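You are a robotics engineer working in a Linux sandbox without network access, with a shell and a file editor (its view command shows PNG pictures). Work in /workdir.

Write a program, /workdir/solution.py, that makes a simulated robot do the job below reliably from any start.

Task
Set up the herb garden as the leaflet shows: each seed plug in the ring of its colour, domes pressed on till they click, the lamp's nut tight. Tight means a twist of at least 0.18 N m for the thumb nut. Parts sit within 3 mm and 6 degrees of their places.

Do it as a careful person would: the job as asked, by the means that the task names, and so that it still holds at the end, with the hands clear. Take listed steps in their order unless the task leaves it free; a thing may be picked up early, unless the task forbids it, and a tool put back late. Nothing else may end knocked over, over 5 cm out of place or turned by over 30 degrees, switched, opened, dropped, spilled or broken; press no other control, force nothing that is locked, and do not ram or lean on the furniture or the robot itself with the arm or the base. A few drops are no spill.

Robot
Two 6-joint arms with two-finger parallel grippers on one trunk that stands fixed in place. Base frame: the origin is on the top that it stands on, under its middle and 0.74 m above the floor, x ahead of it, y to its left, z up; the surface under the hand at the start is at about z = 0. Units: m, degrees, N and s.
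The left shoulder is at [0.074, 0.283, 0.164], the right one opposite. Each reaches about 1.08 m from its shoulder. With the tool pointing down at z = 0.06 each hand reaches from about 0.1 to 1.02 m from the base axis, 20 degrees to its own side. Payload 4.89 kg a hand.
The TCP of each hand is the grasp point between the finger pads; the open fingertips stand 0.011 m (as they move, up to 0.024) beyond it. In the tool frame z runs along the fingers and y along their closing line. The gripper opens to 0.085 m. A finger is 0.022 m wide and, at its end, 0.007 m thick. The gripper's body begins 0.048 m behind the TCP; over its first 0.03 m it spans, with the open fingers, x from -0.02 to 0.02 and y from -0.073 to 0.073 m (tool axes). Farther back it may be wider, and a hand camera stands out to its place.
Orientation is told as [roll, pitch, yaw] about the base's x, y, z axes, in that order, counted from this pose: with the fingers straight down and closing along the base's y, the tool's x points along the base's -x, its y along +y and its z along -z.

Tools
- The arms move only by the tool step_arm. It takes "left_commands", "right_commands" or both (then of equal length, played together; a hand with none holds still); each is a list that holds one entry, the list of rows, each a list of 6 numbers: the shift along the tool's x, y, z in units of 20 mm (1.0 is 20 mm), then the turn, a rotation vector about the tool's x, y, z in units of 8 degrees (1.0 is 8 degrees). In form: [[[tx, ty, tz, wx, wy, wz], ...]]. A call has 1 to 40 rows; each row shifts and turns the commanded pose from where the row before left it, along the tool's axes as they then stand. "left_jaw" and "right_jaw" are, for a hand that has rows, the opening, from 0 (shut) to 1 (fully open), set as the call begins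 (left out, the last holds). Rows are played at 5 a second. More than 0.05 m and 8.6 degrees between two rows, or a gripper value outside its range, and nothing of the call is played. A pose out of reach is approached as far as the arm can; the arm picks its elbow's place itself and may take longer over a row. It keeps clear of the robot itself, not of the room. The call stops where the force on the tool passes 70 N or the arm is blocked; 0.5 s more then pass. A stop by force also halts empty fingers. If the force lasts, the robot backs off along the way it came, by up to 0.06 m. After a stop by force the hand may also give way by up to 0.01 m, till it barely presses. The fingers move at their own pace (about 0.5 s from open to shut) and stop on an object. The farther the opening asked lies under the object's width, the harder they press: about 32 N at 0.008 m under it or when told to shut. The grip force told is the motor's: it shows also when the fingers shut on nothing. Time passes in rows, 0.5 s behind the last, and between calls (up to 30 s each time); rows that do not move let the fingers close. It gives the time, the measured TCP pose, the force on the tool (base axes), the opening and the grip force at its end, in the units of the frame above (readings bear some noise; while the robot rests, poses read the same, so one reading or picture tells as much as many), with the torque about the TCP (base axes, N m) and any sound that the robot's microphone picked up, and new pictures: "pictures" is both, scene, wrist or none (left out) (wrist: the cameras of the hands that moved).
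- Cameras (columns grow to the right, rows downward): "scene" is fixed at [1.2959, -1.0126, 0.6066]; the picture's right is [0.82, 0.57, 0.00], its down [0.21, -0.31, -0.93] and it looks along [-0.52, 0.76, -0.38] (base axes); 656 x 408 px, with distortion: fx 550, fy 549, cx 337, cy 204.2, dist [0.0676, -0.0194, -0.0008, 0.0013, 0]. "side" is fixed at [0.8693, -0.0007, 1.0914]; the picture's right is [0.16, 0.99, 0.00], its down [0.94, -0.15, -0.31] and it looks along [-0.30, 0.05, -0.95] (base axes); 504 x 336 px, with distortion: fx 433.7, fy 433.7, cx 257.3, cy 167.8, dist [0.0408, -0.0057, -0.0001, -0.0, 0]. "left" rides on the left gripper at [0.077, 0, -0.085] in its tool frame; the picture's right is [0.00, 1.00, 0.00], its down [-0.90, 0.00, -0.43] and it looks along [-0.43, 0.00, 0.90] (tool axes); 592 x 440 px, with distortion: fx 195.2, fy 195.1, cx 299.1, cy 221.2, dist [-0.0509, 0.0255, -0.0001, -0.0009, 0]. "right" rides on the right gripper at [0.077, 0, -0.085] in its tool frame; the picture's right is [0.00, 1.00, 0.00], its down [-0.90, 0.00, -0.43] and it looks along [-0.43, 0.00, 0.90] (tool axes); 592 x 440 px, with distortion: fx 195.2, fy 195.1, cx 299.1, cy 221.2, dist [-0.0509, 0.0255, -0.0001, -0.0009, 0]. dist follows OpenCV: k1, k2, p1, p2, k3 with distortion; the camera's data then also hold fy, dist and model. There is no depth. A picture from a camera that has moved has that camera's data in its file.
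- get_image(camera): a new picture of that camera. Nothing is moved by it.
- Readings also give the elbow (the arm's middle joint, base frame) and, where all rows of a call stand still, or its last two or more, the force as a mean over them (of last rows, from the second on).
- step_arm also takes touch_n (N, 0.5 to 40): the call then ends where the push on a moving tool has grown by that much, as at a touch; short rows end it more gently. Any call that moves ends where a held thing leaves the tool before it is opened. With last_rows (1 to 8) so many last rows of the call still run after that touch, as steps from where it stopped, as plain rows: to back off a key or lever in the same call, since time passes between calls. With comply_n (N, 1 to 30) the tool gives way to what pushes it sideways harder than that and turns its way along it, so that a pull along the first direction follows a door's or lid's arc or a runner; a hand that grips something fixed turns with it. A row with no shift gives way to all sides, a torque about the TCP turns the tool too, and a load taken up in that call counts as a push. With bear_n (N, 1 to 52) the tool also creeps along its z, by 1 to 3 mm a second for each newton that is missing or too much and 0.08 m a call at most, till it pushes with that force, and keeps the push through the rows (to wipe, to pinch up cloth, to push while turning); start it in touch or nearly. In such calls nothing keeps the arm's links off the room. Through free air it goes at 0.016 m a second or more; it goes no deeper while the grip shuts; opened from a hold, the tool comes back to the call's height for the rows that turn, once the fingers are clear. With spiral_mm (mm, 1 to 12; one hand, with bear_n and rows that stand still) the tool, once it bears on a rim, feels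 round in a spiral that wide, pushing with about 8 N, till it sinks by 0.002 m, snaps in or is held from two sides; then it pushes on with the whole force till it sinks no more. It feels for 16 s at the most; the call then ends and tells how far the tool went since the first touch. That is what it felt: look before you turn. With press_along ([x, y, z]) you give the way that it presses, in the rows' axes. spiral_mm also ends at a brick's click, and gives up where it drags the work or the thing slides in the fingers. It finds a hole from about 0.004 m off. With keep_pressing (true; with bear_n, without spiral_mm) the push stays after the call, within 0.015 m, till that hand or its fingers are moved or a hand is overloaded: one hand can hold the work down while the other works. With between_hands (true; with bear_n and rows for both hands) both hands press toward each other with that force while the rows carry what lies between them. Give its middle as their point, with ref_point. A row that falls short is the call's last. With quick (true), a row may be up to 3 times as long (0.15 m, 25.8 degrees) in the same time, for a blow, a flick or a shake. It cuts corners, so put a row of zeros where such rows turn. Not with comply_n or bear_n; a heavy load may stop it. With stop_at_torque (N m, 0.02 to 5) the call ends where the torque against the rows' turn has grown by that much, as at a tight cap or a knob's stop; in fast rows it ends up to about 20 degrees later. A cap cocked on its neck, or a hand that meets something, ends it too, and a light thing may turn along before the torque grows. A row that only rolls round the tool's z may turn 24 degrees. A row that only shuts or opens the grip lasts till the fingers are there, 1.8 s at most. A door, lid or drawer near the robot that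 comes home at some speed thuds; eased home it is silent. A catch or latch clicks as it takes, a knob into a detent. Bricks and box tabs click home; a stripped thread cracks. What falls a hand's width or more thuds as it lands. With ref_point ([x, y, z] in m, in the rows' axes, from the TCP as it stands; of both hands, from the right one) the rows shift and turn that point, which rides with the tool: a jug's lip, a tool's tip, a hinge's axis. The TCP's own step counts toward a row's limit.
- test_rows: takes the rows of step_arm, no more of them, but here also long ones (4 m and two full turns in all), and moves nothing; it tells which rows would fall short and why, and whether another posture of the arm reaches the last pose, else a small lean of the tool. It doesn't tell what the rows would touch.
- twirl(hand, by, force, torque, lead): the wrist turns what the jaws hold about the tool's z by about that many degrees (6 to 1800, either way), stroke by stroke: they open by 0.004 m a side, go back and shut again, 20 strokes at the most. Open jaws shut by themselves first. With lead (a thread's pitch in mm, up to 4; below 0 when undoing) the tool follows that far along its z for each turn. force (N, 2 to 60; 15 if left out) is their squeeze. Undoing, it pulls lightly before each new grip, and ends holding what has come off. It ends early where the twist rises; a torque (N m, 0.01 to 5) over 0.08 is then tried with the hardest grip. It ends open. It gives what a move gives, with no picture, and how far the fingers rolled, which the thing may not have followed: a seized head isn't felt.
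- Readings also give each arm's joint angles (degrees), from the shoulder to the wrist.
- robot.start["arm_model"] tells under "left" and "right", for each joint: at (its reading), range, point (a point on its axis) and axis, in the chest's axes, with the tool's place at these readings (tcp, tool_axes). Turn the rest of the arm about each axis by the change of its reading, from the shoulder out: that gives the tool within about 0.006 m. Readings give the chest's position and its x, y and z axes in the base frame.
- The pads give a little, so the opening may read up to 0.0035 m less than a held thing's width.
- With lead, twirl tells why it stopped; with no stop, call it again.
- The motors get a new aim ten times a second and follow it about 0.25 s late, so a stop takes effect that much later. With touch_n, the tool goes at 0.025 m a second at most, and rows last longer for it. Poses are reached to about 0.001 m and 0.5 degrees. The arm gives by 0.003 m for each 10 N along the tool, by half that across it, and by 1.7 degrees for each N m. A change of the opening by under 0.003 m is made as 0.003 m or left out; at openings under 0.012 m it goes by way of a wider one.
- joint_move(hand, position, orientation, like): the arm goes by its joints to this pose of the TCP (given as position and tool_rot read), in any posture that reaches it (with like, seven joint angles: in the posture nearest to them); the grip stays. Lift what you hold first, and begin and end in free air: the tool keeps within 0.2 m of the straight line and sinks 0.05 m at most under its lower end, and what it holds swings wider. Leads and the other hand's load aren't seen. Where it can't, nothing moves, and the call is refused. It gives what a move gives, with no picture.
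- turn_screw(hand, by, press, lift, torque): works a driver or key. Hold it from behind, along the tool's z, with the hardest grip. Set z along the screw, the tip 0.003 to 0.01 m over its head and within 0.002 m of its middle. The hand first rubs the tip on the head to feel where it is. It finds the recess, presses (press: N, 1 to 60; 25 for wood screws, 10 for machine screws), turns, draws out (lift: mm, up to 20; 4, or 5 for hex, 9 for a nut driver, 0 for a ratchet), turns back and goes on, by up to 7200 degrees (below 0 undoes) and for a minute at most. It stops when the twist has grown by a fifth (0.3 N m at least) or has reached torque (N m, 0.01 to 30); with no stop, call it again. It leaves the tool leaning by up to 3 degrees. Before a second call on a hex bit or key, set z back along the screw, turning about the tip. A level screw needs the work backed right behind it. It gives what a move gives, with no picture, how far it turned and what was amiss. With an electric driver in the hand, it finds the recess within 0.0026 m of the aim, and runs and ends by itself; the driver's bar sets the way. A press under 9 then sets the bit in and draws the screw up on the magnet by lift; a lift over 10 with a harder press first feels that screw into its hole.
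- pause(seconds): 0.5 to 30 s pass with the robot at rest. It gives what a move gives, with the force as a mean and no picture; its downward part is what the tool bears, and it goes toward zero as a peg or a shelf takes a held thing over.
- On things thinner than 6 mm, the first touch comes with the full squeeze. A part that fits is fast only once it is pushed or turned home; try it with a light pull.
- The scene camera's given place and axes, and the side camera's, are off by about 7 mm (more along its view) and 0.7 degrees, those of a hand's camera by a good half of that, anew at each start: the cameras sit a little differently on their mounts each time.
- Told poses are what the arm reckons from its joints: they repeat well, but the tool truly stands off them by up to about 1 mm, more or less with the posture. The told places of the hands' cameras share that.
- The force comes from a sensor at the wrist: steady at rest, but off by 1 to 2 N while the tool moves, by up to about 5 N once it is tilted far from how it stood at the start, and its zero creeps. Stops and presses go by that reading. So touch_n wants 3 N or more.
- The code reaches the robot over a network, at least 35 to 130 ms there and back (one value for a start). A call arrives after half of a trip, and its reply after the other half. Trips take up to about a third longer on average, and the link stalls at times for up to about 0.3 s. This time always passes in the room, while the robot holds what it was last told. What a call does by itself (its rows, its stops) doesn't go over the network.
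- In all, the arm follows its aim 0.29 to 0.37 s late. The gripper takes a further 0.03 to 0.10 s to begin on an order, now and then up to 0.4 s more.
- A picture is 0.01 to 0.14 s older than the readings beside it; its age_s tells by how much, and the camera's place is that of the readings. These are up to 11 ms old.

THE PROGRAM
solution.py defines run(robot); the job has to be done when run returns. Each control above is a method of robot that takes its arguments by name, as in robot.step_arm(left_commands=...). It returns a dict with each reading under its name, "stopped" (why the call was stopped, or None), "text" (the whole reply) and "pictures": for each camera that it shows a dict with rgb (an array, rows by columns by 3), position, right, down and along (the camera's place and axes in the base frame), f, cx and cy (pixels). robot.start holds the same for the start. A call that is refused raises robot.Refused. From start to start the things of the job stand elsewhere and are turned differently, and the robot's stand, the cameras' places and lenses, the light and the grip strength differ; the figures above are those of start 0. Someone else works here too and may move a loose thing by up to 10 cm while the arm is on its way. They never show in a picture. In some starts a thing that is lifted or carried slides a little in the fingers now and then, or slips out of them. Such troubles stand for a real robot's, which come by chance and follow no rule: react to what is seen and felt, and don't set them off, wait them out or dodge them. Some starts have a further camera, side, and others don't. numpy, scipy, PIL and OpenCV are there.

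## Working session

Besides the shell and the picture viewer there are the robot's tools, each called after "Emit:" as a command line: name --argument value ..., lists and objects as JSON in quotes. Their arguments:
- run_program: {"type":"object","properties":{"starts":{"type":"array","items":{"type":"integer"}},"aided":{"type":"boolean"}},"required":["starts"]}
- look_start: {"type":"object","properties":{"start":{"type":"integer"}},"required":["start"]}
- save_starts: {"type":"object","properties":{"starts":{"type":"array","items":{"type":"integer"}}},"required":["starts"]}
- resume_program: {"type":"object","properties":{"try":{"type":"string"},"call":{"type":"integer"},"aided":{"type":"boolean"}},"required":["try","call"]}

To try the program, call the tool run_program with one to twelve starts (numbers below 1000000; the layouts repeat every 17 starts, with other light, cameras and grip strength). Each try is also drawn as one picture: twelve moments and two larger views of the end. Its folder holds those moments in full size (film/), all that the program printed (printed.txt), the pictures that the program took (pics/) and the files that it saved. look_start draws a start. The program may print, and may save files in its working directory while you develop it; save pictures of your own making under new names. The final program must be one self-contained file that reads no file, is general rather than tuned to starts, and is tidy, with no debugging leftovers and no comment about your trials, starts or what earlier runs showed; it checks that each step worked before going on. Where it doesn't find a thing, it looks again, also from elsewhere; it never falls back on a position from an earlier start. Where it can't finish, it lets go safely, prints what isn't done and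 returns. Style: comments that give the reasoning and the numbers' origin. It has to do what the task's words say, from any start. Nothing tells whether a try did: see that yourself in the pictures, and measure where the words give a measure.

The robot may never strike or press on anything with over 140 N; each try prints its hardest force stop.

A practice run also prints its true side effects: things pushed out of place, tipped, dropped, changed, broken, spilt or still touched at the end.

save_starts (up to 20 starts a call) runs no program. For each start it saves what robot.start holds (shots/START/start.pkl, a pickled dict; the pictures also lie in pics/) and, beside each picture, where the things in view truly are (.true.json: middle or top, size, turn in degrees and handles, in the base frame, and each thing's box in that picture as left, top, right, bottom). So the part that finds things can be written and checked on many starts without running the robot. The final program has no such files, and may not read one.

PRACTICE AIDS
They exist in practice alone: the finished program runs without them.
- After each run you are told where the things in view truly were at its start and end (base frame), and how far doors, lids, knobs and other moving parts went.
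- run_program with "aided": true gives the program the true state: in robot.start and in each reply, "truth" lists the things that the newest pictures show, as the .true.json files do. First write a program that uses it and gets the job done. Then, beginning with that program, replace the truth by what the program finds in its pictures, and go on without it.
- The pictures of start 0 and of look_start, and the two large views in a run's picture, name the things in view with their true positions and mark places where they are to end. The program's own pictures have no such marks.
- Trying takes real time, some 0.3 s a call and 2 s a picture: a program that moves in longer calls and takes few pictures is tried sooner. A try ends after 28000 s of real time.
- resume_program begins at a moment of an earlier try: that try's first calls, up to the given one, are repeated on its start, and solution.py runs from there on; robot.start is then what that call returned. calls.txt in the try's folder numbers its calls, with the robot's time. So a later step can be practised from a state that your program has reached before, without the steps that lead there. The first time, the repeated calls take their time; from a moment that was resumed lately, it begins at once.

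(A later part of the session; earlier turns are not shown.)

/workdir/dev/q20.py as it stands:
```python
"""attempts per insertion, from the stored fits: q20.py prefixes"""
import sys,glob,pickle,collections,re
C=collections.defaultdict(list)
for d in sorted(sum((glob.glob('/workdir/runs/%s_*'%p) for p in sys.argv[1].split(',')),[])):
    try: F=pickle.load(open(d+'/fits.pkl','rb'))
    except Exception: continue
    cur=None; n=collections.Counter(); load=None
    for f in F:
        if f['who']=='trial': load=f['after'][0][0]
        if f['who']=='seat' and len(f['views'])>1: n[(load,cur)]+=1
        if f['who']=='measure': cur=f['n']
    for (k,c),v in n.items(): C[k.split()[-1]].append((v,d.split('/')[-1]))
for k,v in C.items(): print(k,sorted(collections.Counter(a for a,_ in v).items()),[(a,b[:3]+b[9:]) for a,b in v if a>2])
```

Emit:
run_program --starts '[1033,1034,1042,1043,1044,1045,1046,1047,1048,1049,1050,1051]' --aided true

```text
start 1033: the program ran to its end; ended at 952 s after 359 calls; force stops 0; side effects: none; picture: runs/027_start1033/film.png
truly, at the start (base frame, m): herb tank middle [0.5, -0.055, 0.038], turned -36.0 degrees; planting deck middle [0.396, -0.374, 0.016], turned 92.0 degrees; net basket middle [0.496, -0.461, 0.035], turned 92.0 degrees; basil seed plug middle [0.56, 0.314, 0.04], turned 93.0 degrees; net basket middle [0.493, -0.371, 0.035], turned 92.0 degrees; chive seed plug middle [0.566, 0.179, 0.04], turned 93.0 degrees; net basket middle [0.491, -0.282, 0.035], turned 92.0 degrees; catnip seed plug middle [0.563, 0.246, 0.04], turned 93.0 degrees; lamp post middle [0.491, 0.276, 0.022], turned -177.0 degrees; grow lamp middle [0.391, 0.271, 0.019], turned 93.0 degrees; clear dome middle [0.572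, -0.458, 0.023], turned 92.0 degrees; clear dome middle [0.569, -0.369, 0.023], turned 92.0 degrees; clear dome middle [0.566, -0.279, 0.023], turned 92.0 degrees; thumb nut middle [0.557, 0.379, 0.013], turned 93.0 degrees; herb garden tray middle [0.471, -0.372, 0.008], turned 92.0 degrees; herb garden tray middle [0.469, 0.275, 0.009], turned 93.0 degrees
truly, at the end (base frame, m): herb tank middle [0.5, -0.055, 0.038], turned -35.0 degrees; planting deck middle [0.494, -0.065, 0.079], turned -36.0 degrees; net basket middle [0.563, -0.106, 0.074], turned 56.0 degrees; basil seed plug middle [0.433, -0.013, 0.083], turned 44.0 degrees; net basket middle [0.433, -0.013, 0.074], turned 129.0 degrees; chive seed plug middle [0.499, -0.06, 0.083], turned 64.0 degrees; net basket middle [0.498, -0.06, 0.074], turned 101.0 degrees; catnip seed plug middle [0.564, -0.106, 0.083], turned 61.0 degrees; lamp post middle [0.532, -0.011, 0.139], turned -35.0 degrees; grow lamp middle [0.512, -0.036, 0.228], turned -37.0 degrees; clear dome middle [0.563, -0.106, 0.116], turned 117.0 degrees; clear dome middle [0.433, -0.013, 0.116], turned 141.0 degrees; clear dome middle [0.498, -0.06, 0.116], turned 112.0 degrees; thumb nut middle [0.531, -0.012, 0.246], turned 41.0 degrees; herb garden tray middle [0.469, 0.275, 0.009], turned 93.0 degrees; herb garden tray middle [0.471, -0.372, 0.008], turned 92.0 degrees
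[359] The herb garden is set up.
[359] calls 359 cpu 131 wall 1363
[359] steps ended at [68, 85, 103, 120, 138, 154, 170, 193, 212, 231, 298, 316, 344]

start 1034: the program ran to its end; ended at 1018 s after 366 calls; force stops 0; side effects: none; picture: runs/027_start1034/film.png
truly, at the start (base frame, m): herb tank middle [0.546, -0.012, 0.038], turned -47.0 degrees; planting deck middle [0.449, -0.319, 0.016], turned 89.0 degrees; net basket middle [0.545, -0.41, 0.035], turned 89.0 degrees; basil seed plug middle [0.607, 0.33, 0.04], turned 90.0 degrees; net basket middle [0.546, -0.32, 0.035], turned 89.0 degrees; chive seed plug middle [0.607, 0.195, 0.04], turned 90.0 degrees; net basket middle [0.547, -0.231, 0.035], turned 89.0 degrees; catnip seed plug middle [0.607, 0.262, 0.04], turned 90.0 degrees; lamp post middle [0.537, 0.296, 0.022], turned -180.0 degrees; grow lamp middle [0.436, 0.295, 0.019], turned 90.0 degrees; clear dome middle [0.621, -0.411, 0.023], turned 89.0 degrees; clear dome middle [0.622, -0.321, 0.023], turned 89.0 degrees; clear dome middle [0.623, -0.232, 0.023], turned 89.0 degrees; thumb nut middle [0.607, 0.395, 0.013], turned 90.0 degrees; herb garden tray middle [0.515, 0.295, 0.009], turned 90.0 degrees; herb garden tray middle [0.524, -0.32, 0.008], turned 89.0 degrees
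truly, at the end (base frame, m): herb tank middle [0.546, -0.012, 0.038], turned -47.0 degrees; planting deck middle [0.538, -0.02, 0.079], turned -46.0 degrees; net basket middle [0.487, 0.041, 0.074], turned 143.0 degrees; basil seed plug middle [0.487, 0.041, 0.083], turned 61.0 degrees; net basket middle [0.543, -0.016, 0.074], turned 145.0 degrees; chive seed plug middle [0.543, -0.016, 0.083], turned 71.0 degrees; net basket middle [0.597, -0.074, 0.074], turned -30.0 degrees; catnip seed plug middle [0.597, -0.075, 0.083], turned 62.0 degrees; lamp post middle [0.585, 0.025, 0.139], turned -47.0 degrees; grow lamp middle [0.561, 0.004, 0.228], turned -48.0 degrees; clear dome middle [0.487, 0.041, 0.116], turned 143.0 degrees; clear dome middle [0.543, -0.016, 0.116], turned 118.0 degrees; clear dome middle [0.597, -0.074, 0.116], turned 104.0 degrees; thumb nut middle [0.584, 0.025, 0.246], turned 38.0 degrees; herb garden tray middle [0.524, -0.321, 0.008], turned 90.0 degrees; herb garden leaflet middle [0.198, -0.01, 0.133], turned 82.0 degrees
[55] test drop of the deck -0.7 0 [ 0.474 -0.138  0.11 ]
[58] The deck has to be tried again: the deck is not in the fingers.
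[118] The green basket has to be tried again: the basket was not where it had been seen.
[366] The herb garden is set up.
[366] calls 366 cpu 129 wall 1363
[366] steps ended at [100, 134, 150, 167, 186, 204, 220, 240, 259, 279, 310, 327, 352]

start 1042: the program ran to its end; ended at 977 s after 335 calls; force stops 0; side effects: none; picture: runs/027_start1042/film.png
truly, at the start (base frame, m): herb tank middle [0.518, -0.142, 0.038], turned 7.0 degrees; planting deck middle [0.433, -0.432, 0.016], turned 92.0 degrees; net basket middle [0.533, -0.519, 0.035], turned 92.0 degrees; basil seed plug middle [0.634, 0.262, 0.04], turned 90.0 degrees; net basket middle [0.53, -0.429, 0.035], turned 92.0 degrees; chive seed plug middle [0.635, 0.127, 0.04], turned 90.0 degrees; net basket middle [0.527, -0.34, 0.035], turned 92.0 degrees; catnip seed plug middle [0.634, 0.194, 0.04], turned 90.0 degrees; lamp post middle [0.564, 0.227, 0.022], turned -180.0 degrees; grow lamp middle [0.464, 0.227, 0.019], turned 90.0 degrees; clear dome middle [0.609, -0.516, 0.023], turned 92.0 degrees; clear dome middle [0.606, -0.427, 0.023], turned 92.0 degrees; clear dome middle [0.603, -0.337, 0.023], turned 92.0 degrees; thumb nut middle [0.634, 0.327, 0.013], turned 90.0 degrees; herb garden tray middle [0.508, -0.43, 0.008], turned 92.0 degrees; herb garden tray middle [0.542, 0.227, 0.009], turned 90.0 degrees
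truly, at the end (base frame, m): herb tank middle [0.518, -0.142, 0.038], turned 7.0 degrees; planting deck middle [0.52, -0.153, 0.079], turned 7.0 degrees; net basket middle [0.599, -0.137, 0.074], turned 131.0 degrees; basil seed plug middle [0.44, -0.156, 0.083], turned 58.0 degrees; net basket middle [0.44, -0.156, 0.074], turned 145.0 degrees; chive seed plug middle [0.52, -0.147, 0.083], turned 66.0 degrees; net basket middle [0.519, -0.147, 0.074], turned 112.0 degrees; catnip seed plug middle [0.599, -0.137, 0.083], turned 62.0 degrees; lamp post middle [0.511, -0.088, 0.139], turned -173.0 degrees; grow lamp middle [0.515, -0.12, 0.228], turned 7.0 degrees; clear dome middle [0.599, -0.137, 0.116], turned 132.0 degrees; clear dome middle [0.44, -0.156, 0.116], turned 127.0 degrees; clear dome middle [0.519, -0.147, 0.116], turned 114.0 degrees; thumb nut middle [0.511, -0.089, 0.246], turned 16.0 degrees; herb garden leaflet middle [0.209, -0.145, 0.133], turned 96.0 degrees; herb garden tray middle [0.508, -0.43, 0.008], turned 92.0 degrees
[239] test drop of the post 0.05 0 [0.563 0.228 0.071]
[242] The post has to be tried again: the post is not in the fingers.
[335] The herb garden is set up.
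[335] calls 335 cpu 110 wall 1260
[335] steps ended at [64, 81, 97, 113, 130, 146, 164, 186, 205, 227, 277, 296, 321]

start 1043: the program ran to its end; ended at 1343 s after 514 calls; force stops 0; side effects: none; picture: runs/027_start1043/film.png
truly, at the start (base frame, m): herb tank middle [0.518, -0.066, 0.038], turned -152.0 degrees; planting deck middle [0.45, -0.376, 0.016], turned 90.0 degrees; net basket middle [0.548, -0.466, 0.035], turned 90.0 degrees; basil seed plug middle [0.612, 0.289, 0.04], turned 90.0 degrees; net basket middle [0.547, -0.376, 0.035], turned 90.0 degrees; chive seed plug middle [0.612, 0.154, 0.04], turned 90.0 degrees; net basket middle [0.547, -0.286, 0.035], turned 90.0 degrees; catnip seed plug middle [0.612, 0.221, 0.04], turned 90.0 degrees; lamp post middle [0.542, 0.255, 0.022], turned 180.0 degrees; grow lamp middle [0.442, 0.254, 0.019], turned 90.0 degrees; clear dome middle [0.624, -0.465, 0.023], turned 90.0 degrees; clear dome middle [0.623, -0.376, 0.023], turned 90.0 degrees; clear dome middle [0.623, -0.286, 0.023], turned 90.0 degrees; thumb nut middle [0.612, 0.354, 0.013], turned 90.0 degrees; herb garden tray middle [0.52, 0.254, 0.009], turned 90.0 degrees; herb garden tray middle [0.525, -0.376, 0.008], turned 90.0 degrees
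truly, at the end (base frame, m): herb tank middle [0.517, -0.066, 0.038], turned -153.0 degrees; planting deck middle [0.512, -0.055, 0.079], turned -153.0 degrees; net basket middle [0.586, -0.023, 0.074], turned 132.0 degrees; basil seed plug middle [0.586, -0.023, 0.083], turned 65.0 degrees; net basket middle [0.515, -0.059, 0.074], turned 130.0 degrees; chive seed plug middle [0.515, -0.059, 0.083], turned 70.0 degrees; net basket middle [0.444, -0.096, 0.074], turned 127.0 degrees; catnip seed plug middle [0.445, -0.096, 0.083], turned 57.0 degrees; lamp post middle [0.541, -0.114, 0.139], turned 27.0 degrees; grow lamp middle [0.527, -0.085, 0.228], turned -154.0 degrees; clear dome middle [0.586, -0.023, 0.116], turned 132.0 degrees; clear dome middle [0.515, -0.059, 0.116], turned 117.0 degrees; clear dome middle [0.444, -0.096, 0.116], turned 117.0 degrees; thumb nut middle [0.541, -0.113, 0.246], turned 19.0 degrees; herb garden tray middle [0.526, -0.377, 0.008], turned 90.0 degrees; herb garden tray middle [0.52, 0.254, 0.009], turned 90.0 degrees
[251] test drop of the post 0.08 0 [0.543 0.255 0.1  ]
[254] The post has to be tried again: the post is not in the fingers.
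[271] The post has to be tried again: the post could not be taken as it lay.
[406] The lamp has to be tried again: the lamp does not go in.
[514] The herb garden is set up.
[514] calls 514 cpu 155 wall 1709
[514] steps ended at [66, 84, 104, 121, 140, 158, 174, 199, 218, 239, 293, 477, 500]

start 1044: the program ran to its end; ended at 963 s after 354 calls; force stops 0; side effects: none; picture: runs/027_start1044/film.png
truly, at the start (base frame, m): herb tank middle [0.548, -0.097, 0.038], turned 16.0 degrees; planting deck middle [0.44, -0.395, 0.016], turned 85.0 degrees; net basket middle [0.529, -0.492, 0.035], turned 85.0 degrees; basil seed plug middle [0.618, 0.212, 0.04], turned 84.0 degrees; net basket middle [0.537, -0.402, 0.035], turned 85.0 degrees; chive seed plug middle [0.604, 0.078, 0.04], turned 84.0 degrees; net basket middle [0.544, -0.313, 0.035], turned 85.0 degrees; catnip seed plug middle [0.611, 0.144, 0.04], turned 84.0 degrees; lamp post middle [0.545, 0.185, 0.022], turned 174.0 degrees; grow lamp middle [0.445, 0.195, 0.019], turned 84.0 degrees; clear dome middle [0.605, -0.498, 0.023], turned 85.0 degrees; clear dome middle [0.612, -0.408, 0.023], turned 85.0 degrees; clear dome middle [0.62, -0.319, 0.023], turned 85.0 degrees; thumb nut middle [0.625, 0.277, 0.013], turned 84.0 degrees; herb garden tray middle [0.523, 0.187, 0.009], turned 84.0 degrees; herb garden tray middle [0.515, -0.401, 0.008], turned 85.0 degrees
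truly, at the end (base frame, m): herb tank middle [0.548, -0.097, 0.038], turned 16.0 degrees; planting deck middle [0.551, -0.107, 0.079], turned 16.0 degrees; net basket middle [0.55, -0.101, 0.074], turned 134.0 degrees; basil seed plug middle [0.473, -0.123, 0.083], turned 57.0 degrees; net basket middle [0.473, -0.123, 0.074], turned 120.0 degrees; chive seed plug middle [0.55, -0.101, 0.083], turned 69.0 degrees; net basket middle [0.627, -0.079, 0.074], turned 97.0 degrees; catnip seed plug middle [0.627, -0.079, 0.083], turned 70.0 degrees; lamp post middle [0.533, -0.045, 0.139], turned 16.0 degrees; grow lamp middle [0.542, -0.076, 0.228], turned 15.0 degrees; clear dome middle [0.55, -0.101, 0.116], turned 122.0 degrees; clear dome middle [0.473, -0.123, 0.116], turned 115.0 degrees; clear dome middle [0.627, -0.079, 0.116], turned 102.0 degrees; thumb nut middle [0.534, -0.046, 0.246], turned 29.0 degrees; herb garden tray middle [0.515, -0.401, 0.008], turned 85.0 degrees
[245] test drop of the post 0.11 0 [0.544 0.185 0.129]
[246]    # 246 ['heard: thud']
[248] The post has to be tried again: the post is not in the fingers.
[316] The thumb nut has to be tried again: the nut was not where it had been seen.
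[354] The herb garden is set up.
[354] calls 354 cpu 103 wall 1231
[354] steps ended at [70, 86, 104, 120, 140, 156, 172, 192, 213, 233, 290, 308, 340]

start 1045: the program ran to its end; ended at 991 s after 348 calls; force stops 0; side effects: none; picture: runs/027_start1045/film.png
truly, at the start (base frame, m): herb tank middle [0.549, -0.11, 0.038], turned -172.0 degrees; planting deck middle [0.451, -0.406, 0.016], turned 84.0 degrees; net basket middle [0.539, -0.505, 0.035], turned 84.0 degrees; basil seed plug middle [0.628, 0.237, 0.04], turned 94.0 degrees; net basket middle [0.548, -0.416, 0.035], turned 84.0 degrees; chive seed plug middle [0.637, 0.103, 0.04], turned 94.0 degrees; net basket middle [0.557, -0.326, 0.035], turned 84.0 degrees; catnip seed plug middle [0.632, 0.169, 0.04], turned 94.0 degrees; lamp post middle [0.56, 0.198, 0.022], turned -176.0 degrees; grow lamp middle [0.46, 0.191, 0.019], turned 94.0 degrees; clear dome middle [0.615, -0.512, 0.023], turned 84.0 degrees; clear dome middle [0.624, -0.423, 0.023], turned 84.0 degrees; clear dome middle [0.632, -0.334, 0.023], turned 84.0 degrees; thumb nut middle [0.624, 0.302, 0.013], turned 94.0 degrees; herb garden tray middle [0.526, -0.414, 0.008], turned 84.0 degrees; herb garden tray middle [0.539, 0.196, 0.009], turned 94.0 degrees
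truly, at the end (base frame, m): herb tank middle [0.549, -0.11, 0.038], turned -172.0 degrees; planting deck middle [0.548, -0.098, 0.079], turned -172.0 degrees; net basket middle [0.549, -0.103, 0.074], turned 137.0 degrees; basil seed plug middle [0.629, -0.092, 0.083], turned 58.0 degrees; net basket middle [0.628, -0.092, 0.074], turned 124.0 degrees; chive seed plug middle [0.55, -0.103, 0.083], turned 73.0 degrees; net basket middle [0.471, -0.115, 0.074], turned 98.0 degrees; catnip seed plug middle [0.47, -0.115, 0.083], turned 72.0 degrees; lamp post middle [0.557, -0.164, 0.139], turned -172.0 degrees; grow lamp middle [0.552, -0.132, 0.228], turned -173.0 degrees; clear dome middle [0.471, -0.115, 0.116], turned 130.0 degrees; clear dome middle [0.628, -0.092, 0.116], turned 120.0 degrees; clear dome middle [0.549, -0.103, 0.116], turned 105.0 degrees; thumb nut middle [0.557, -0.163, 0.246], turned 37.0 degrees; herb garden tray middle [0.526, -0.414, 0.008], turned 85.0 degrees
[244] test drop of the post 0.06 0 [0.562 0.2   0.082]
[247] The post has to be tried again: the post is not in the fingers.
[348] The herb garden is set up.
[348] calls 348 cpu 119 wall 1300
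[348] steps ended at [65, 84, 100, 116, 134, 150, 166, 186, 207, 233, 290, 311, 334]

start 1046: the program ran to its end; ended at 396 s after 150 calls; force stops 0; side effects: none; picture: runs/027_start1046/film.png
truly, at the start (base frame, m): herb tank middle [0.506, -0.037, 0.038], turned 158.0 degrees; planting deck middle [0.45, -0.315, 0.016], turned 87.0 degrees; net basket middle [0.543, -0.409, 0.035], turned 87.0 degrees; basil seed plug middle [0.621, 0.304, 0.04], turned 84.0 degrees; net basket middle [0.547, -0.32, 0.035], turned 87.0 degrees; chive seed plug middle [0.606, 0.17, 0.04], turned 84.0 degrees; net basket middle [0.551, -0.23, 0.035], turned 87.0 degrees; catnip seed plug middle [0.613, 0.237, 0.04], turned 84.0 degrees; lamp post middle [0.547, 0.277, 0.022], turned 174.0 degrees; grow lamp middle [0.447, 0.288, 0.019], turned 84.0 degrees; clear dome middle [0.619, -0.413, 0.023], turned 87.0 degrees; clear dome middle [0.623, -0.323, 0.023], turned 87.0 degrees; clear dome middle [0.627, -0.234, 0.023], turned 87.0 degrees; thumb nut middle [0.628, 0.369, 0.013], turned 84.0 degrees; herb garden tray middle [0.525, -0.319, 0.008], turned 87.0 degrees; herb garden tray middle [0.525, 0.279, 0.009], turned 84.0 degrees
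truly, at the end (base frame, m): herb tank middle [0.506, -0.037, 0.038], turned 158.0 degrees; planting deck middle [0.51, -0.026, 0.079], turned 158.0 degrees; net basket middle [0.582, -0.062, 0.074], turned 127.0 degrees; basil seed plug middle [0.621, 0.304, 0.04], turned 84.0 degrees; net basket middle [0.508, -0.031, 0.074], turned 111.0 degrees; chive seed plug middle [0.606, 0.17, 0.04], turned 84.0 degrees; net basket middle [0.591, -0.214, 0.027], turned 105.0 degrees; catnip seed plug middle [0.613, 0.237, 0.04], turned 84.0 degrees; lamp post middle [0.547, 0.277, 0.022], turned 174.0 degrees; grow lamp middle [0.447, 0.288, 0.019], turned 84.0 degrees; clear dome middle [0.619, -0.413, 0.023], turned 87.0 degrees; clear dome middle [0.623, -0.323, 0.023], turned 87.0 degrees; clear dome middle [0.632, -0.236, 0.023], turned 84.0 degrees; thumb nut middle [0.628, 0.369, 0.013], turned 84.0 degrees; green shorts middle [0.286, -0.612, 0.036], its own corners (two of the hem, then the upper outer ends) [[0.246, -0.66, 0.005], [0.356, -0.641, 0.005], [0.373, -0.663, 0.03], [0.243, -0.703, 0.009]], the middle of its top edge [0.371, -0.62, 0.049], 19% lying open; clothes basket middle [0.295, -0.61, 0.043], turned 90.0 degrees
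[58] test drop of the deck -0.6 0 [ 0.491 -0.152  0.11 ]
[61] The deck has to be tried again: the deck is not in the fingers.
[119] The purple basket has to be tried again: the basket was not where it had been seen.
[136] The orange basket has to be tried again: the basket could not be taken as it lay.
[136] The orange basket has to be tried again: the basket could not be taken as it lay.
[136] The orange basket has to be tried again: the basket could not be taken as it lay.
[136] The orange basket has to be tried again: the basket could not be taken as it lay.
[136] The orange basket has to be tried again: the basket could not be taken as it lay.
[136] The orange basket has to be tried again: the basket could not be taken as it lay.
[136] The orange basket has to be tried again: the basket could not be taken as it lay.
[136] Gave up: the orange basket could not be fitted.
[150] Not done: orange basket, green plug, purple plug, orange plug, green dome, purple dome, orange dome, post, lamp, thumb nut.
[150] calls 150 cpu 188 wall 860
[150] steps ended at [97, 113, 136]

start 1047: the program ran to its end; ended at 978 s after 336 calls; force stops 0; side effects: none; picture: runs/027_start1047/film.png
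truly, at the start (base frame, m): herb tank middle [0.544, -0.144, 0.038], turned -12.0 degrees; planting deck middle [0.441, -0.403, 0.016], turned 85.0 degrees; net basket middle [0.53, -0.501, 0.035], turned 85.0 degrees; basil seed plug middle [0.626, 0.238, 0.04], turned 87.0 degrees; net basket middle [0.537, -0.411, 0.035], turned 85.0 degrees; chive seed plug middle [0.619, 0.104, 0.04], turned 87.0 degrees; net basket middle [0.545, -0.322, 0.035], turned 85.0 degrees; catnip seed plug middle [0.622, 0.171, 0.04], turned 87.0 degrees; lamp post middle [0.554, 0.208, 0.022], turned 177.0 degrees; grow lamp middle [0.454, 0.212, 0.019], turned 87.0 degrees; clear dome middle [0.606, -0.507, 0.023], turned 85.0 degrees; clear dome middle [0.613, -0.417, 0.023], turned 85.0 degrees; clear dome middle [0.62, -0.328, 0.023], turned 85.0 degrees; thumb nut middle [0.629, 0.303, 0.013], turned 87.0 degrees; herb garden tray middle [0.532, 0.208, 0.009], turned 87.0 degrees; herb garden tray middle [0.516, -0.409, 0.008], turned 85.0 degrees
truly, at the end (base frame, m): herb tank middle [0.544, -0.144, 0.038], turned -12.0 degrees; planting deck middle [0.542, -0.156, 0.079], turned -12.0 degrees; net basket middle [0.544, -0.151, 0.074], turned 131.0 degrees; basil seed plug middle [0.466, -0.134, 0.083], turned 44.0 degrees; net basket middle [0.466, -0.134, 0.074], turned 119.0 degrees; chive seed plug middle [0.544, -0.151, 0.083], turned 61.0 degrees; net basket middle [0.622, -0.168, 0.074], turned 103.0 degrees; catnip seed plug middle [0.622, -0.168, 0.083], turned 57.0 degrees; lamp post middle [0.555, -0.092, 0.139], turned -12.0 degrees; grow lamp middle [0.548, -0.123, 0.228], turned -14.0 degrees; clear dome middle [0.622, -0.168, 0.116], turned 116.0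 degrees; clear dome middle [0.466, -0.134, 0.116], turned 114.0 degrees; clear dome middle [0.544, -0.151, 0.116], turned 105.0 degrees; thumb nut middle [0.555, -0.093, 0.246], turned 12.0 degrees; herb garden leaflet middle [0.2, -0.097, 0.133], turned 98.0 degrees; herb garden tray middle [0.516, -0.41, 0.008], turned 85.0 degrees
[241] test drop of the post 0.12 0 [0.554 0.208 0.14 ]
[242]    # 242 ['heard: thud']
[244] The post has to be tried again: the post is not in the fingers.
[336] The herb garden is set up.
[336] calls 336 cpu 109 wall 1252
[336] steps ended at [64, 82, 98, 114, 133, 149, 167, 190, 209, 231, 281, 299, 322]

start 1048: the program ran to its end; ended at 1040 s after 362 calls; force stops 0; side effects: none; picture: runs/027_start1048/film.png
truly, at the start (base frame, m): herb tank middle [0.53, -0.131, 0.038], turned -154.0 degrees; planting deck middle [0.442, -0.414, 0.016], turned 88.0 degrees; net basket middle [0.535, -0.507, 0.035], turned 88.0 degrees; basil seed plug middle [0.606, 0.276, 0.04], turned 98.0 degrees; net basket middle [0.539, -0.417, 0.035], turned 88.0 degrees; chive seed plug middle [0.626, 0.143, 0.04], turned 98.0 degrees; net basket middle [0.542, -0.328, 0.035], turned 88.0 degrees; catnip seed plug middle [0.616, 0.209, 0.04], turned 98.0 degrees; lamp post middle [0.542, 0.232, 0.022], turned -172.0 degrees; grow lamp middle [0.443, 0.216, 0.019], turned 98.0 degrees; clear dome middle [0.611, -0.51, 0.023], turned 88.0 degrees; clear dome middle [0.615, -0.42, 0.023], turned 88.0 degrees; clear dome middle [0.618, -0.33, 0.023], turned 88.0 degrees; thumb nut middle [0.597, 0.34, 0.013], turned 98.0 degrees; herb garden tray middle [0.517, -0.416, 0.008], turned 88.0 degrees; herb garden tray middle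 [0.52, 0.228, 0.009], turned 98.0 degrees
truly, at the end (base frame, m): herb tank middle [0.53, -0.132, 0.038], turned -154.0 degrees; planting deck middle [0.525, -0.121, 0.079], turned -154.0 degrees; net basket middle [0.528, -0.125, 0.074], turned 124.0 degrees; basil seed plug middle [0.599, -0.091, 0.083], turned 66.0 degrees; net basket middle [0.599, -0.09, 0.074], turned 117.0 degrees; chive seed plug middle [0.528, -0.126, 0.083], turned 82.0 degrees; net basket middle [0.456, -0.161, 0.074], turned 116.0 degrees; catnip seed plug middle [0.455, -0.161, 0.083], turned 66.0 degrees; lamp post middle [0.553, -0.18, 0.139], turned -154.0 degrees; grow lamp middle [0.538, -0.151, 0.228], turned -154.0 degrees; clear dome middle [0.528, -0.125, 0.116], turned 129.0 degrees; clear dome middle [0.599, -0.09, 0.116], turned 128.0 degrees; clear dome middle [0.456, -0.161, 0.116], turned 118.0 degrees; thumb nut middle [0.552, -0.18, 0.246], turned 25.0 degrees; herb garden tray middle [0.517, -0.416, 0.008], turned 88.0 degrees; herb garden leaflet middle [0.203, -0.074, 0.133], turned 101.0 degrees
[55] test drop of the deck -0.8 0 [ 0.503 -0.09   0.11 ]
[58] The deck has to be tried again: the deck is not in the fingers.
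[256] test drop of the post 0.07 0 [0.542 0.232 0.09 ]
[259] The post has to be tried again: the post is not in the fingers.
[266]    # 266 ['the right upper arm leant on something, up to 13 N']
[268]    # 268 ['the right upper arm leant on something, up to 8 N']
[362] The herb garden is set up.
[362] calls 362 cpu 107 wall 1293
[362] steps ended at [81, 100, 117, 134, 152, 168, 185, 207, 227, 246, 299, 321, 348]

start 1049: the program ran to its end; ended at 1012 s after 359 calls; force stops 0; side effects: none; picture: runs/027_start1049/film.png
truly, at the start (base frame, m): herb tank middle [0.482, -0.095, 0.038], turned 12.0 degrees; planting deck middle [0.391, -0.354, 0.016], turned 87.0 degrees; net basket middle [0.483, -0.448, 0.035], turned 87.0 degrees; basil seed plug middle [0.571, 0.278, 0.04], turned 96.0 degrees; net basket middle [0.488, -0.358, 0.035], turned 87.0 degrees; chive seed plug middle [0.586, 0.143, 0.04], turned 96.0 degrees; net basket middle [0.492, -0.269, 0.035], turned 87.0 degrees; catnip seed plug middle [0.579, 0.21, 0.04], turned 96.0 degrees; lamp post middle [0.505, 0.236, 0.022], turned -174.0 degrees; grow lamp middle [0.406, 0.225, 0.019], turned 96.0 degrees; clear dome middle [0.559, -0.452, 0.023], turned 87.0 degrees; clear dome middle [0.564, -0.362, 0.023], turned 87.0 degrees; clear dome middle [0.568, -0.273, 0.023], turned 87.0 degrees; thumb nut middle [0.565, 0.342, 0.013], turned 96.0 degrees; herb garden tray middle [0.484, 0.233, 0.009], turned 96.0 degrees; herb garden tray middle [0.466, -0.357, 0.008], turned 87.0 degrees
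truly, at the end (base frame, m): herb tank middle [0.482, -0.095, 0.038], turned 12.0 degrees; planting deck middle [0.485, -0.106, 0.079], turned 12.0 degrees; net basket middle [0.563, -0.084, 0.074], turned 116.0 degrees; basil seed plug middle [0.408, -0.117, 0.083], turned 56.0 degrees; net basket middle [0.407, -0.117, 0.074], turned 122.0 degrees; chive seed plug middle [0.485, -0.101, 0.083], turned 67.0 degrees; net basket middle [0.485, -0.1, 0.074], turned 115.0 degrees; catnip seed plug middle [0.563, -0.084, 0.083], turned 75.0 degrees; lamp post middle [0.471, -0.042, 0.139], turned 12.0 degrees; grow lamp middle [0.478, -0.074, 0.228], turned 11.0 degrees; clear dome middle [0.563, -0.084, 0.116], turned 130.0 degrees; clear dome middle [0.407, -0.117, 0.116], turned 128.0 degrees; clear dome middle [0.485, -0.1, 0.116], turned 113.0 degrees; thumb nut middle [0.471, -0.043, 0.246], turned 29.0 degrees; herb garden leaflet middle [0.16, -0.067, 0.133], turned 89.0 degrees; herb garden tray middle [0.469, -0.36, 0.008], turned 87.0 degrees
[27] Looking from elsewhere: the right arm can't get there.
[36] Looking from elsewhere: the right arm can't get there.
[245] test drop of the post 0.1 0 [0.507 0.214 0.119]
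[246]    # 246 ['heard: thud']
[248] The post has to be tried again: the post is not in the fingers.
[359] The herb garden is set up.
[359] calls 359 cpu 114 wall 1318
[359] steps ended at [75, 91, 109, 126, 143, 159, 175, 197, 216, 235, 303, 321, 344]

start 1050: the program ran to its end; ended at 1015 s after 353 calls; force stops 0; side effects: none; picture: runs/027_start1050/film.png
truly, at the start (base frame, m): herb tank middle [0.5, -0.055, 0.038], turned -36.0 degrees; planting deck middle [0.396, -0.374, 0.016], turned 92.0 degrees; net basket middle [0.496, -0.461, 0.035], turned 92.0 degrees; basil seed plug middle [0.56, 0.314, 0.04], turned 93.0 degrees; net basket middle [0.493, -0.371, 0.035], turned 92.0 degrees; chive seed plug middle [0.566, 0.179, 0.04], turned 93.0 degrees; net basket middle [0.491, -0.282, 0.035], turned 92.0 degrees; catnip seed plug middle [0.563, 0.246, 0.04], turned 93.0 degrees; lamp post middle [0.491, 0.276, 0.022], turned -177.0 degrees; grow lamp middle [0.391, 0.271, 0.019], turned 93.0 degrees; clear dome middle [0.572, -0.458, 0.023], turned 92.0 degrees; clear dome middle [0.569, -0.369, 0.023], turned 92.0 degrees; clear dome middle [0.566, -0.279, 0.023], turned 92.0 degrees; thumb nut middle [0.557, 0.379, 0.013], turned 93.0 degrees; herb garden tray middle [0.471, -0.372, 0.008], turned 92.0 degrees; herb garden tray middle [0.469, 0.275, 0.009], turned 93.0 degrees
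truly, at the end (base frame, m): herb tank middle [0.5, -0.055, 0.038], turned -36.0 degrees; planting deck middle [0.493, -0.064, 0.079], turned -35.0 degrees; net basket middle [0.563, -0.106, 0.074], turned 51.0 degrees; basil seed plug middle [0.433, -0.013, 0.083], turned 59.0 degrees; net basket middle [0.433, -0.013, 0.074], turned 144.0 degrees; chive seed plug middle [0.498, -0.06, 0.083], turned 68.0 degrees; net basket middle [0.498, -0.06, 0.074], turned 105.0 degrees; catnip seed plug middle [0.563, -0.105, 0.083], turned 57.0 degrees; lamp post middle [0.531, -0.011, 0.139], turned 144.0 degrees; grow lamp middle [0.512, -0.037, 0.228], turned -37.0 degrees; clear dome middle [0.563, -0.106, 0.116], turned 57.0 degrees; clear dome middle [0.433, -0.013, 0.116], turned 142.0 degrees; clear dome middle [0.498, -0.06, 0.116], turned 124.0 degrees; thumb nut middle [0.531, -0.012, 0.246], turned 28.0 degrees; herb garden tray middle [0.469, 0.275, 0.009], turned 93.0 degrees; herb garden tray middle [0.475, -0.374, 0.008], turned 92.0 degrees
[244] test drop of the post 0.05 0 [0.491 0.274 0.067]
[247] The post has to be tried again: the post is not in the fingers.
[353] The herb garden is set up.
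[353] calls 353 cpu 114 wall 1315
[353] steps ended at [71, 87, 103, 119, 137, 153, 169, 191, 210, 233, 281, 299, 338]

start 1051: the program ran to its end; ended at 1006 s after 376 calls; force stops 0; side effects: none; picture: runs/027_start1051/film.png
truly, at the start (base frame, m): herb tank middle [0.546, -0.012, 0.038], turned -47.0 degrees; planting deck middle [0.449, -0.319, 0.016], turned 89.0 degrees; net basket middle [0.545, -0.41, 0.035], turned 89.0 degrees; basil seed plug middle [0.607, 0.33, 0.04], turned 90.0 degrees; net basket middle [0.546, -0.32, 0.035], turned 89.0 degrees; chive seed plug middle [0.607, 0.195, 0.04], turned 90.0 degrees; net basket middle [0.547, -0.231, 0.035], turned 89.0 degrees; catnip seed plug middle [0.607, 0.262, 0.04], turned 90.0 degrees; lamp post middle [0.537, 0.296, 0.022], turned -180.0 degrees; grow lamp middle [0.436, 0.295, 0.019], turned 90.0 degrees; clear dome middle [0.621, -0.411, 0.023], turned 89.0 degrees; clear dome middle [0.622, -0.321, 0.023], turned 89.0 degrees; clear dome middle [0.623, -0.232, 0.023], turned 89.0 degrees; thumb nut middle [0.607, 0.395, 0.013], turned 90.0 degrees; herb garden tray middle [0.524, -0.32, 0.008], turned 89.0 degrees; herb garden tray middle [0.515, 0.295, 0.009], turned 90.0 degrees
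truly, at the end (base frame, m): herb tank middle [0.546, -0.012, 0.038], turned -47.0 degrees; planting deck middle [0.537, -0.019, 0.079], turned -47.0 degrees; net basket middle [0.488, 0.044, 0.074], turned 128.0 degrees; basil seed plug middle [0.487, 0.044, 0.083], turned 59.0 degrees; net basket middle [0.542, -0.015, 0.074], turned 123.0 degrees; chive seed plug middle [0.543, -0.014, 0.083], turned 74.0 degrees; net basket middle [0.596, -0.074, 0.074], turned 95.0 degrees; catnip seed plug middle [0.596, -0.074, 0.083], turned 58.0 degrees; lamp post middle [0.585, 0.026, 0.139], turned 133.0 degrees; grow lamp middle [0.56, 0.004, 0.228], turned -48.0 degrees; clear dome middle [0.488, 0.044, 0.116], turned 143.0 degrees; clear dome middle [0.542, -0.015, 0.116], turned 117.0 degrees; clear dome middle [0.596, -0.074, 0.116], turned 104.0 degrees; thumb nut middle [0.584, 0.025, 0.246], turned 80.0 degrees; herb garden tray middle [0.524, -0.32, 0.008], turned 89.0 degrees; herb garden tray middle [0.515, 0.295, 0.009], turned 90.0 degrees
[55] test drop of the deck -0.75 0 [ 0.474 -0.127  0.11 ]
[58] The deck has to be tried again: the deck is not in the fingers.
[255] test drop of the post 0.08 0 [0.536 0.296 0.103]
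[256]    # 256 ['heard: thud']
[258] The post has to be tried again: the post is not in the fingers.
[376] The herb garden is set up.
[376] calls 376 cpu 105 wall 1273
[376] steps ended at [83, 102, 119, 135, 153, 169, 186, 206, 226, 245, 302, 320, 362]
```

```bash
cd /workdir/dev; cat ../tmp/d1.txt ../tmp/d2.txt | grep -v "LEAF {'The herb garden is set up.': 1}\|  {'The herb garden is set up.': 1}" | cut -c1-260; cat ../tmp/d1.txt ../tmp/d2.txt | wc -l; python3 q20.py 027;  python3 fs.py 027_start1043 286 335 2>&1 | cut -c1-190 | head -80
```

```text
21 ('tank', [0.07, -0.02]) rows 2153 95s LEAF {'The thumb nut has to be tried again: the nut could not be taken as it lay.': 1, 'The herb garden is set up.': 1}
29 ('tank', [0.02, 0.02]) rows 2046 54s LEAF {"Looking from elsewhere: the right arm can't get there.": 1, 'The herb garden is set up.': 1}
30 ('tank', [-0.03, 0.02]) rows 2156 53s LEAF {'The post has to be tried again: the post could not be taken as it lay.': 1, 'The herb garden is set up.': 1}
46 ('tank', [-0.04, 0.03]) rows 2075 425s LEAF {"Looking from elsewhere: the right arm can't get there.": 1, 'The post has to be tried again: the post could not be taken as it lay.': 1, 'The herb garden is set up.': 1}
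47 ('basket', [0.03, 0.07]) rows 2142 269s LEAF {'The post has to be tried again: the post could not be taken as it lay.': 1, 'The herb garden is set up.': 1}
63 ('dome', [0.02, 0.06]) rows 2050 53s LEAF {"Looking from elsewhere: the right arm can't get there.": 1, 'The herb garden is set up.': 1}
38
deck [(1, 12)] []
basket [(1, 35)] []
plug [(1, 33)] []
dome [(1, 33)] []
post [(1, 10), (4, 1)] [(4, '0271033')]
lamp [(1, 10), (7, 1), (12, 1)] [(12, '0271043'), (7, '0271043')]
nut [(1, 9), (3, 2)] [(3, '0271050'), (3, '0271051')]
#286 t721 r r3 bear_n=5.9 p[550.8,-129.4,189.7] [0.0,-35.2,117.4] F[0.1,-2.9,5.8] w22.1 g29  
#287 t723 r r6 touch_n=4 p[551.0,-129.5,187.8] [0.0,-35.2,117.4] F[1.0,-1.3,-3.9] w22.1 g29 stopped in row 3 (right hand): the force on the tool changed 
#288 t724 r r3 bear_n=5.9 p[550.9,-129.3,185.6] [0.0,-35.2,117.4] F[1.9,-2.6,4.3] w22.1 g28  
#289 t726 r r5 touch_n=4 p[550.6,-129.5,184.1] [0.0,-35.3,117.4] F[-0.3,-0.5,-0.1] w22.1 g29 stopped in row 3 (right hand): the force on the tool changed 
#290 t727 r r3 bear_n=5.9 p[550.4,-129.6,184.1] [-0.1,-35.3,117.5] F[0.8,-2.0,5.1] w22.1 g28  
#291 t730 r r3 jaw=0.378 p[550.4,-129.6,184.1] [0.0,-35.3,117.4] F[-0.5,0.2,-0.3] w32.0 g0  
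#292 t733 r r15 jaw=0.471 p[541.9,-114.2,299.5] [0.1,0.0,117.5] F[0.1,0.6,0.3] w40.0 g0  
     fit[1409] sits v[293] 0.74 post (542.4 -114.7 25.0) yaw -152.4 tilt 0.2 moved [0.3, 0.3, -0.0] err [-0.3, 0.6, -0.5] true yaw 27 tilt 0
#294 t740 r r28  p[350.3,-449.7,380.8] [0.0,0.0,0.0] F[0.4,1.0,0.7] w40.0 g0  
#295 t746 l r22 jaw=0.48 p[518.0,255.3,115.1] [0.6,-0.4,-0.3] F[0.0,0.5,1.1] w41.2 g0  
     fit[1411] measure v[296] 0.99 lamp (405.3 251.4 5.6) yaw 93.1 tilt 1.0 moved [-6.2, -3.2, 0.5] err [-0.6, 1.0, -0.4] true yaw 94 tilt 0
#297 t749 l r9  p[435.0,252.8,63.4] [0.7,0.7,2.9] F[0.1,-0.2,0.6] w41.2 g0  
     fit[1413] measure v[296, 298] 0.65 lamp (405.5 250.0 5.7) yaw 93.2 tilt 1.0 moved [0.1, -1.5, 0.4] err [-0.5, -0.5, -0.1] true yaw 94 tilt 0
     fit[1414] measure v[296, 298] 0.69 lamp (405.6 250.1 5.0) yaw 93.1 tilt 0.0 moved [0.2, 0.0, 0.0] err [-0.4, -0.3, -0.6] true yaw 94 tilt 0
#299 t751 l r3  p[433.7,252.4,62.1] [0.0,-0.3,2.9] F[0.2,0.1,1.0] w41.2 g0  
#300 t752 l r3  p[434.1,251.4,62.2] [0.0,-0.3,2.9] F[0.6,0.1,0.5] w41.2 g0  
#301 t755 l r10 touch_n=4 p[434.1,251.9,36.9] [0.0,-0.3,2.9] F[0.5,0.1,0.6] w41.2 g0  
#302 t757 l r4 jaw=0.0 p[434.1,251.9,37.0] [0.1,-0.3,2.9] F[0.3,0.3,0.4] w31.3 g29  
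#303 t765 l r35  p[493.3,-21.4,308.3] [-0.3,-0.2,117.8] F[0.3,0.7,0.0] w31.3 g28  
     fit[1415] trial v[304] 0.95 lamp (507.7 -46.5 276.3) yaw -151.8 tilt 0.1 moved [0.8, -0.1, 0.0] err [1.0, -0.2, -0.3] true yaw -152 tilt 0
     fit[1416] follow_garden v[304] 0.60 tank (511.1 -55.9 0.0) yaw -153.1 tilt 0.0 moved [-2.8, 1.8, 0.0] err [-1.7, 0.0, -0.5] true yaw -153 tilt 0
     fit[1417] seat v[304] 0.66 post (538.9 -113.1 25.0) yaw -153.2 tilt 0.4 moved [0.1, 0.4, -0.0] err [-3.6, 2.5, -0.5] true yaw 27 tilt 0
#305 t768 l r7  p[525.9,-86.9,289.8] [-0.4,-0.2,116.8] F[0.3,0.2,0.1] w31.3 g29  
     fit[1418] trial v[306] 0.92 lamp (540.1 -112.3 257.9) yaw -152.7 tilt 0.2 moved [0.2, -0.1, 0.1] err [0.8, 0.2, -0.6] true yaw -153 tilt 0
     fit[1419] follow_garden v[306] 0.65 tank (512.6 -55.3 0.0) yaw -153.2 tilt 0.0 moved [1.4, 0.5, 0.0] err [-0.3, 0.5, -0.5] true yaw -153 tilt 0
     fit[1420] seat v[304, 306] 0.24 post (541.3 -112.6 25.0) yaw -153.3 tilt 0.3 moved [0.2, 0.0, -0.0] err [-2.2, 2.5, -0.5] true yaw 27 tilt 0
#307 t770 l r3  p[526.3,-86.9,289.2] [-0.4,-0.2,116.3] F[0.3,0.1,-0.4] w31.3 g29  
#308 t773 l r20 touch_n=4 p[526.6,-87.2,267.9] [-0.4,-0.1,116.3] F[0.2,0.1,1.0] w31.3 g29 stopped in row 12 (left hand): the force on the tool changed 
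#309 t774 l r3 bear_n=5.6 p[526.7,-87.5,267.7] [-0.4,0.2,116.3] F[0.3,0.3,4.6] w30.8 g28  
#310 t776 l r6 touch_n=7 p[526.1,-86.8,287.8] [-0.4,0.2,116.3] F[-0.2,0.4,-1.2] w30.8 g29  
#311 t778 l r7  p[492.5,-16.9,308.2] [-0.3,-0.1,116.2] F[0.4,-0.1,-0.2] w30.8 g29  
     fit[1421] trial v[312] 0.92 lamp (506.4 -42.8 276.6) yaw -153.5 tilt 0.0 moved [0.1, -0.2, 0.2] err [1.6, -0.1, 0.0] true yaw -153 tilt 0
     fit[1422] follow_garden v[312] 0.60 tank (511.1 -55.5 0.0) yaw -153.1 tilt 0.0 moved [-1.4, -0.2, 0.0] err [-1.8, 0.3, -0.5] true yaw -153 tilt 0
     fit[1423] seat v[312] 0.63 post (539.0 -112.8 25.0) yaw -153.2 tilt 0.3 moved [0.3, 0.3, -0.0] err [-3.5, 2.6, -0.5] true yaw 27 tilt 0
#313 t781 l r7  p[525.4,-86.1,288.9] [-0.4,0.1,116.6] F[0.1,0.4,-0.2] w30.8 g30  
     fit[1424] trial v[314] 0.88 lamp (539.7 -112.0 257.5) yaw -153.0 tilt 0.3 moved [0.1, 0.0, 0.0] err [1.6, -0.3, -0.3] true yaw -153 tilt 1
     fit[1425] follow_garden v[314] 0.65 tank (512.3 -55.8 0.0) yaw -153.3 tilt 0.0 moved [1.2, -0.3, 0.0] err [-0.6, 0.1, -0.5] true yaw -153 tilt 0
     fit[1426] seat v[312, 314] 0.27 post (540.9 -112.9 25.0) yaw -153.2 tilt 0.0 moved [0.6, 0.1, -0.0] err [-2.1, 2.1, -0.5] true yaw 27 tilt 0
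#315 t783 l r3  p[525.8,-86.7,288.7] [-0.4,0.1,116.6] F[0.1,0.3,-0.1] w30.8 g29  
#316 t785 l r3  p[527.0,-86.9,288.8] [-0.4,0.1,116.6] F[0.1,0.1,-0.5] w30.8 g29  
#317 t786 l r3  p[526.9,-86.9,288.8] [-0.4,0.1,116.6] F[0.2,0.0,-0.1] w30.8 g29  
#318 t789 l r20 touch_n=4 p[526.9,-87.5,267.6] [-0.4,0.2,116.6] F[0.3,0.3,1.3] w30.8 g30 stopped in row 12 (left hand): the force on the tool changed 
#319 t791 l r3 bear_n=5.9 p[527.0,-87.3,267.4] [-0.4,0.5,116.6] F[0.3,0.1,4.6] w30.8 g29  
#320 t793 l r6 touch_n=7 p[526.8,-86.8,287.4] [-0.4,0.0,116.6] F[0.4,0.0,-1.1] w30.8 g29  
#321 t795 l r7  p[492.8,-17.2,308.5] [-0.3,-0.4,116.1] F[0.5,-0.3,-0.6] w30.8 g29  
     fit[1427] trial v[322] 0.93 lamp (506.5 -43.2 277.0) yaw -153.8 tilt 0.2 moved [0.0, -0.1, 0.1] err [1.9, -0.4, 0.4] true yaw -153 tilt 0
     fit[1428] follow_garden v[322] 0.59 tank (511.3 -55.9 0.0) yaw -153.1 tilt 0.0 moved [-1.0, -0.0, 0.0] err [-1.6, 0.0, -0.5] true yaw -153 tilt 0
     fit[1429] seat v[322] 0.59 post (539.1 -113.0 25.0) yaw -153.2 tilt 0.4 moved [0.3, 0.5, -0.0] err [-3.3, 2.5, -0.5] true yaw 27 tilt 0
#323 t798 l r7  p[525.2,-85.8,289.0] [-0.4,-0.6,116.6] F[-0.1,0.2,-0.1] w30.8 g29  
     fit[1430] trial v[324] 0.88 lamp (539.2 -111.5 257.4) yaw -153.4 tilt 0.3 moved [0.1, 0.0, 0.0] err [1.4, 0.1, -0.0] true yaw -153 tilt 0
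     fit[1431] follow_garden v[324] 0.66 tank (512.5 -55.3 0.0) yaw -153.3 tilt 0.0 moved [1.1, 0.6, 0.0] err [-0.4, 0.6, -0.5] true yaw -153 tilt 0
     fit[1432] seat v[322, 324] 0.29 post (540.5 -112.7 25.0) yaw -153.3 tilt 0.1 moved [0.1, -0.0, -0.0] err [-2.4, 2.5, -0.5] true yaw 27 tilt 0
#325 t800 l r3  p[526.2,-87.5,288.6] [-0.4,-0.6,116.6] F[0.0,0.2,-0.1] w30.8 g29  
#326 t801 l r3  p[527.2,-86.8,289.3] [-0.4,-0.6,116.6] F[0.4,0.7,-0.6] w30.8 g28  
#327 t804 l r20 touch_n=4 p[527.4,-87.6,268.1] [-0.4,-0.5,116.6] F[0.1,0.4,1.0] w30.8 g29 stopped in row 11 (left hand): the force on the tool changed 
#328 t806 l r3 bear_n=5.4 p[527.0,-87.2,268.0] [-0.4,-0.2,116.6] F[0.1,0.5,4.5] w30.8 g28  
#329 t808 l r6 touch_n=7 p[526.8,-87.1,287.0] [-0.3,-0.7,116.6] F[0.2,-0.1,-1.2] w30.8 g29  
#330 t810 l r7  p[491.3,-17.4,307.9] [-0.3,-0.5,116.6] F[0.1,-0.3,-0.4] w30.8 g29  
     fit[1433] trial v[331] 0.93 lamp (505.2 -43.4 276.5) yaw -153.6 tilt 0.2 moved [0.0, -0.1, 0.1] err [1.5, -0.6, -0.0] true yaw -153 tilt 0
     fit[1434] follow_garden v[331] 0.60 tank (511.3 -55.5 0.0) yaw -153.1 tilt 0.0 moved [-1.2, -0.2, 0.0] err [-1.6, 0.4, -0.5] true yaw -153 tilt 0
     fit[1435] seat v[331] 0.64 post (539.1 -112.8 25.0) yaw -153.1 tilt 0.4 moved [0.2, 0.3, -0.0] err [-3.4, 2.7, -0.5] true yaw 27 tilt 0
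#332 t813 l r7  p[525.2,-86.4,289.1] [-0.2,-0.5,116.6] F[0.2,0.0,-0.5] w30.8 g28  
     fit[1436] trial v[333] 0.94 lamp (539.1 -112.4 257.8) yaw -153.7 tilt 0.3 moved [0.0, 0.0, 0.0] err [1.4, -0.6, 0.2] true yaw -153 tilt 0
     fit[1437] follow_garden v[333] 0.65 tank (512.1 -55.7 0.0) yaw -153.3 tilt 0.0 moved [0.8, -0.2, 0.0] err [-0.8, 0.2, -0.5] true yaw -153 tilt 0
     fit[1438] seat v[331, 333] 0.29 post (540.7 -112.9 25.0) yaw -153.2 tilt 0.1 moved [0.6, 0.1, -0.0] err [-2.3, 2.2, -0.5] true yaw 27 tilt 0
#334 t815 l r3  p[526.0,-85.7,288.8] [-0.2,-0.4,117.1] F[0.0,-0.1,-0.4] w30.8 g29  
#335 t818 l r20 touch_n=4 p[525.8,-85.6,267.9] [-0.3,-0.3,117.1] F[0.1,-0.2,0.9] w30.8 g29 stopped in row 12 (left hand): the force on the tool changed 
```

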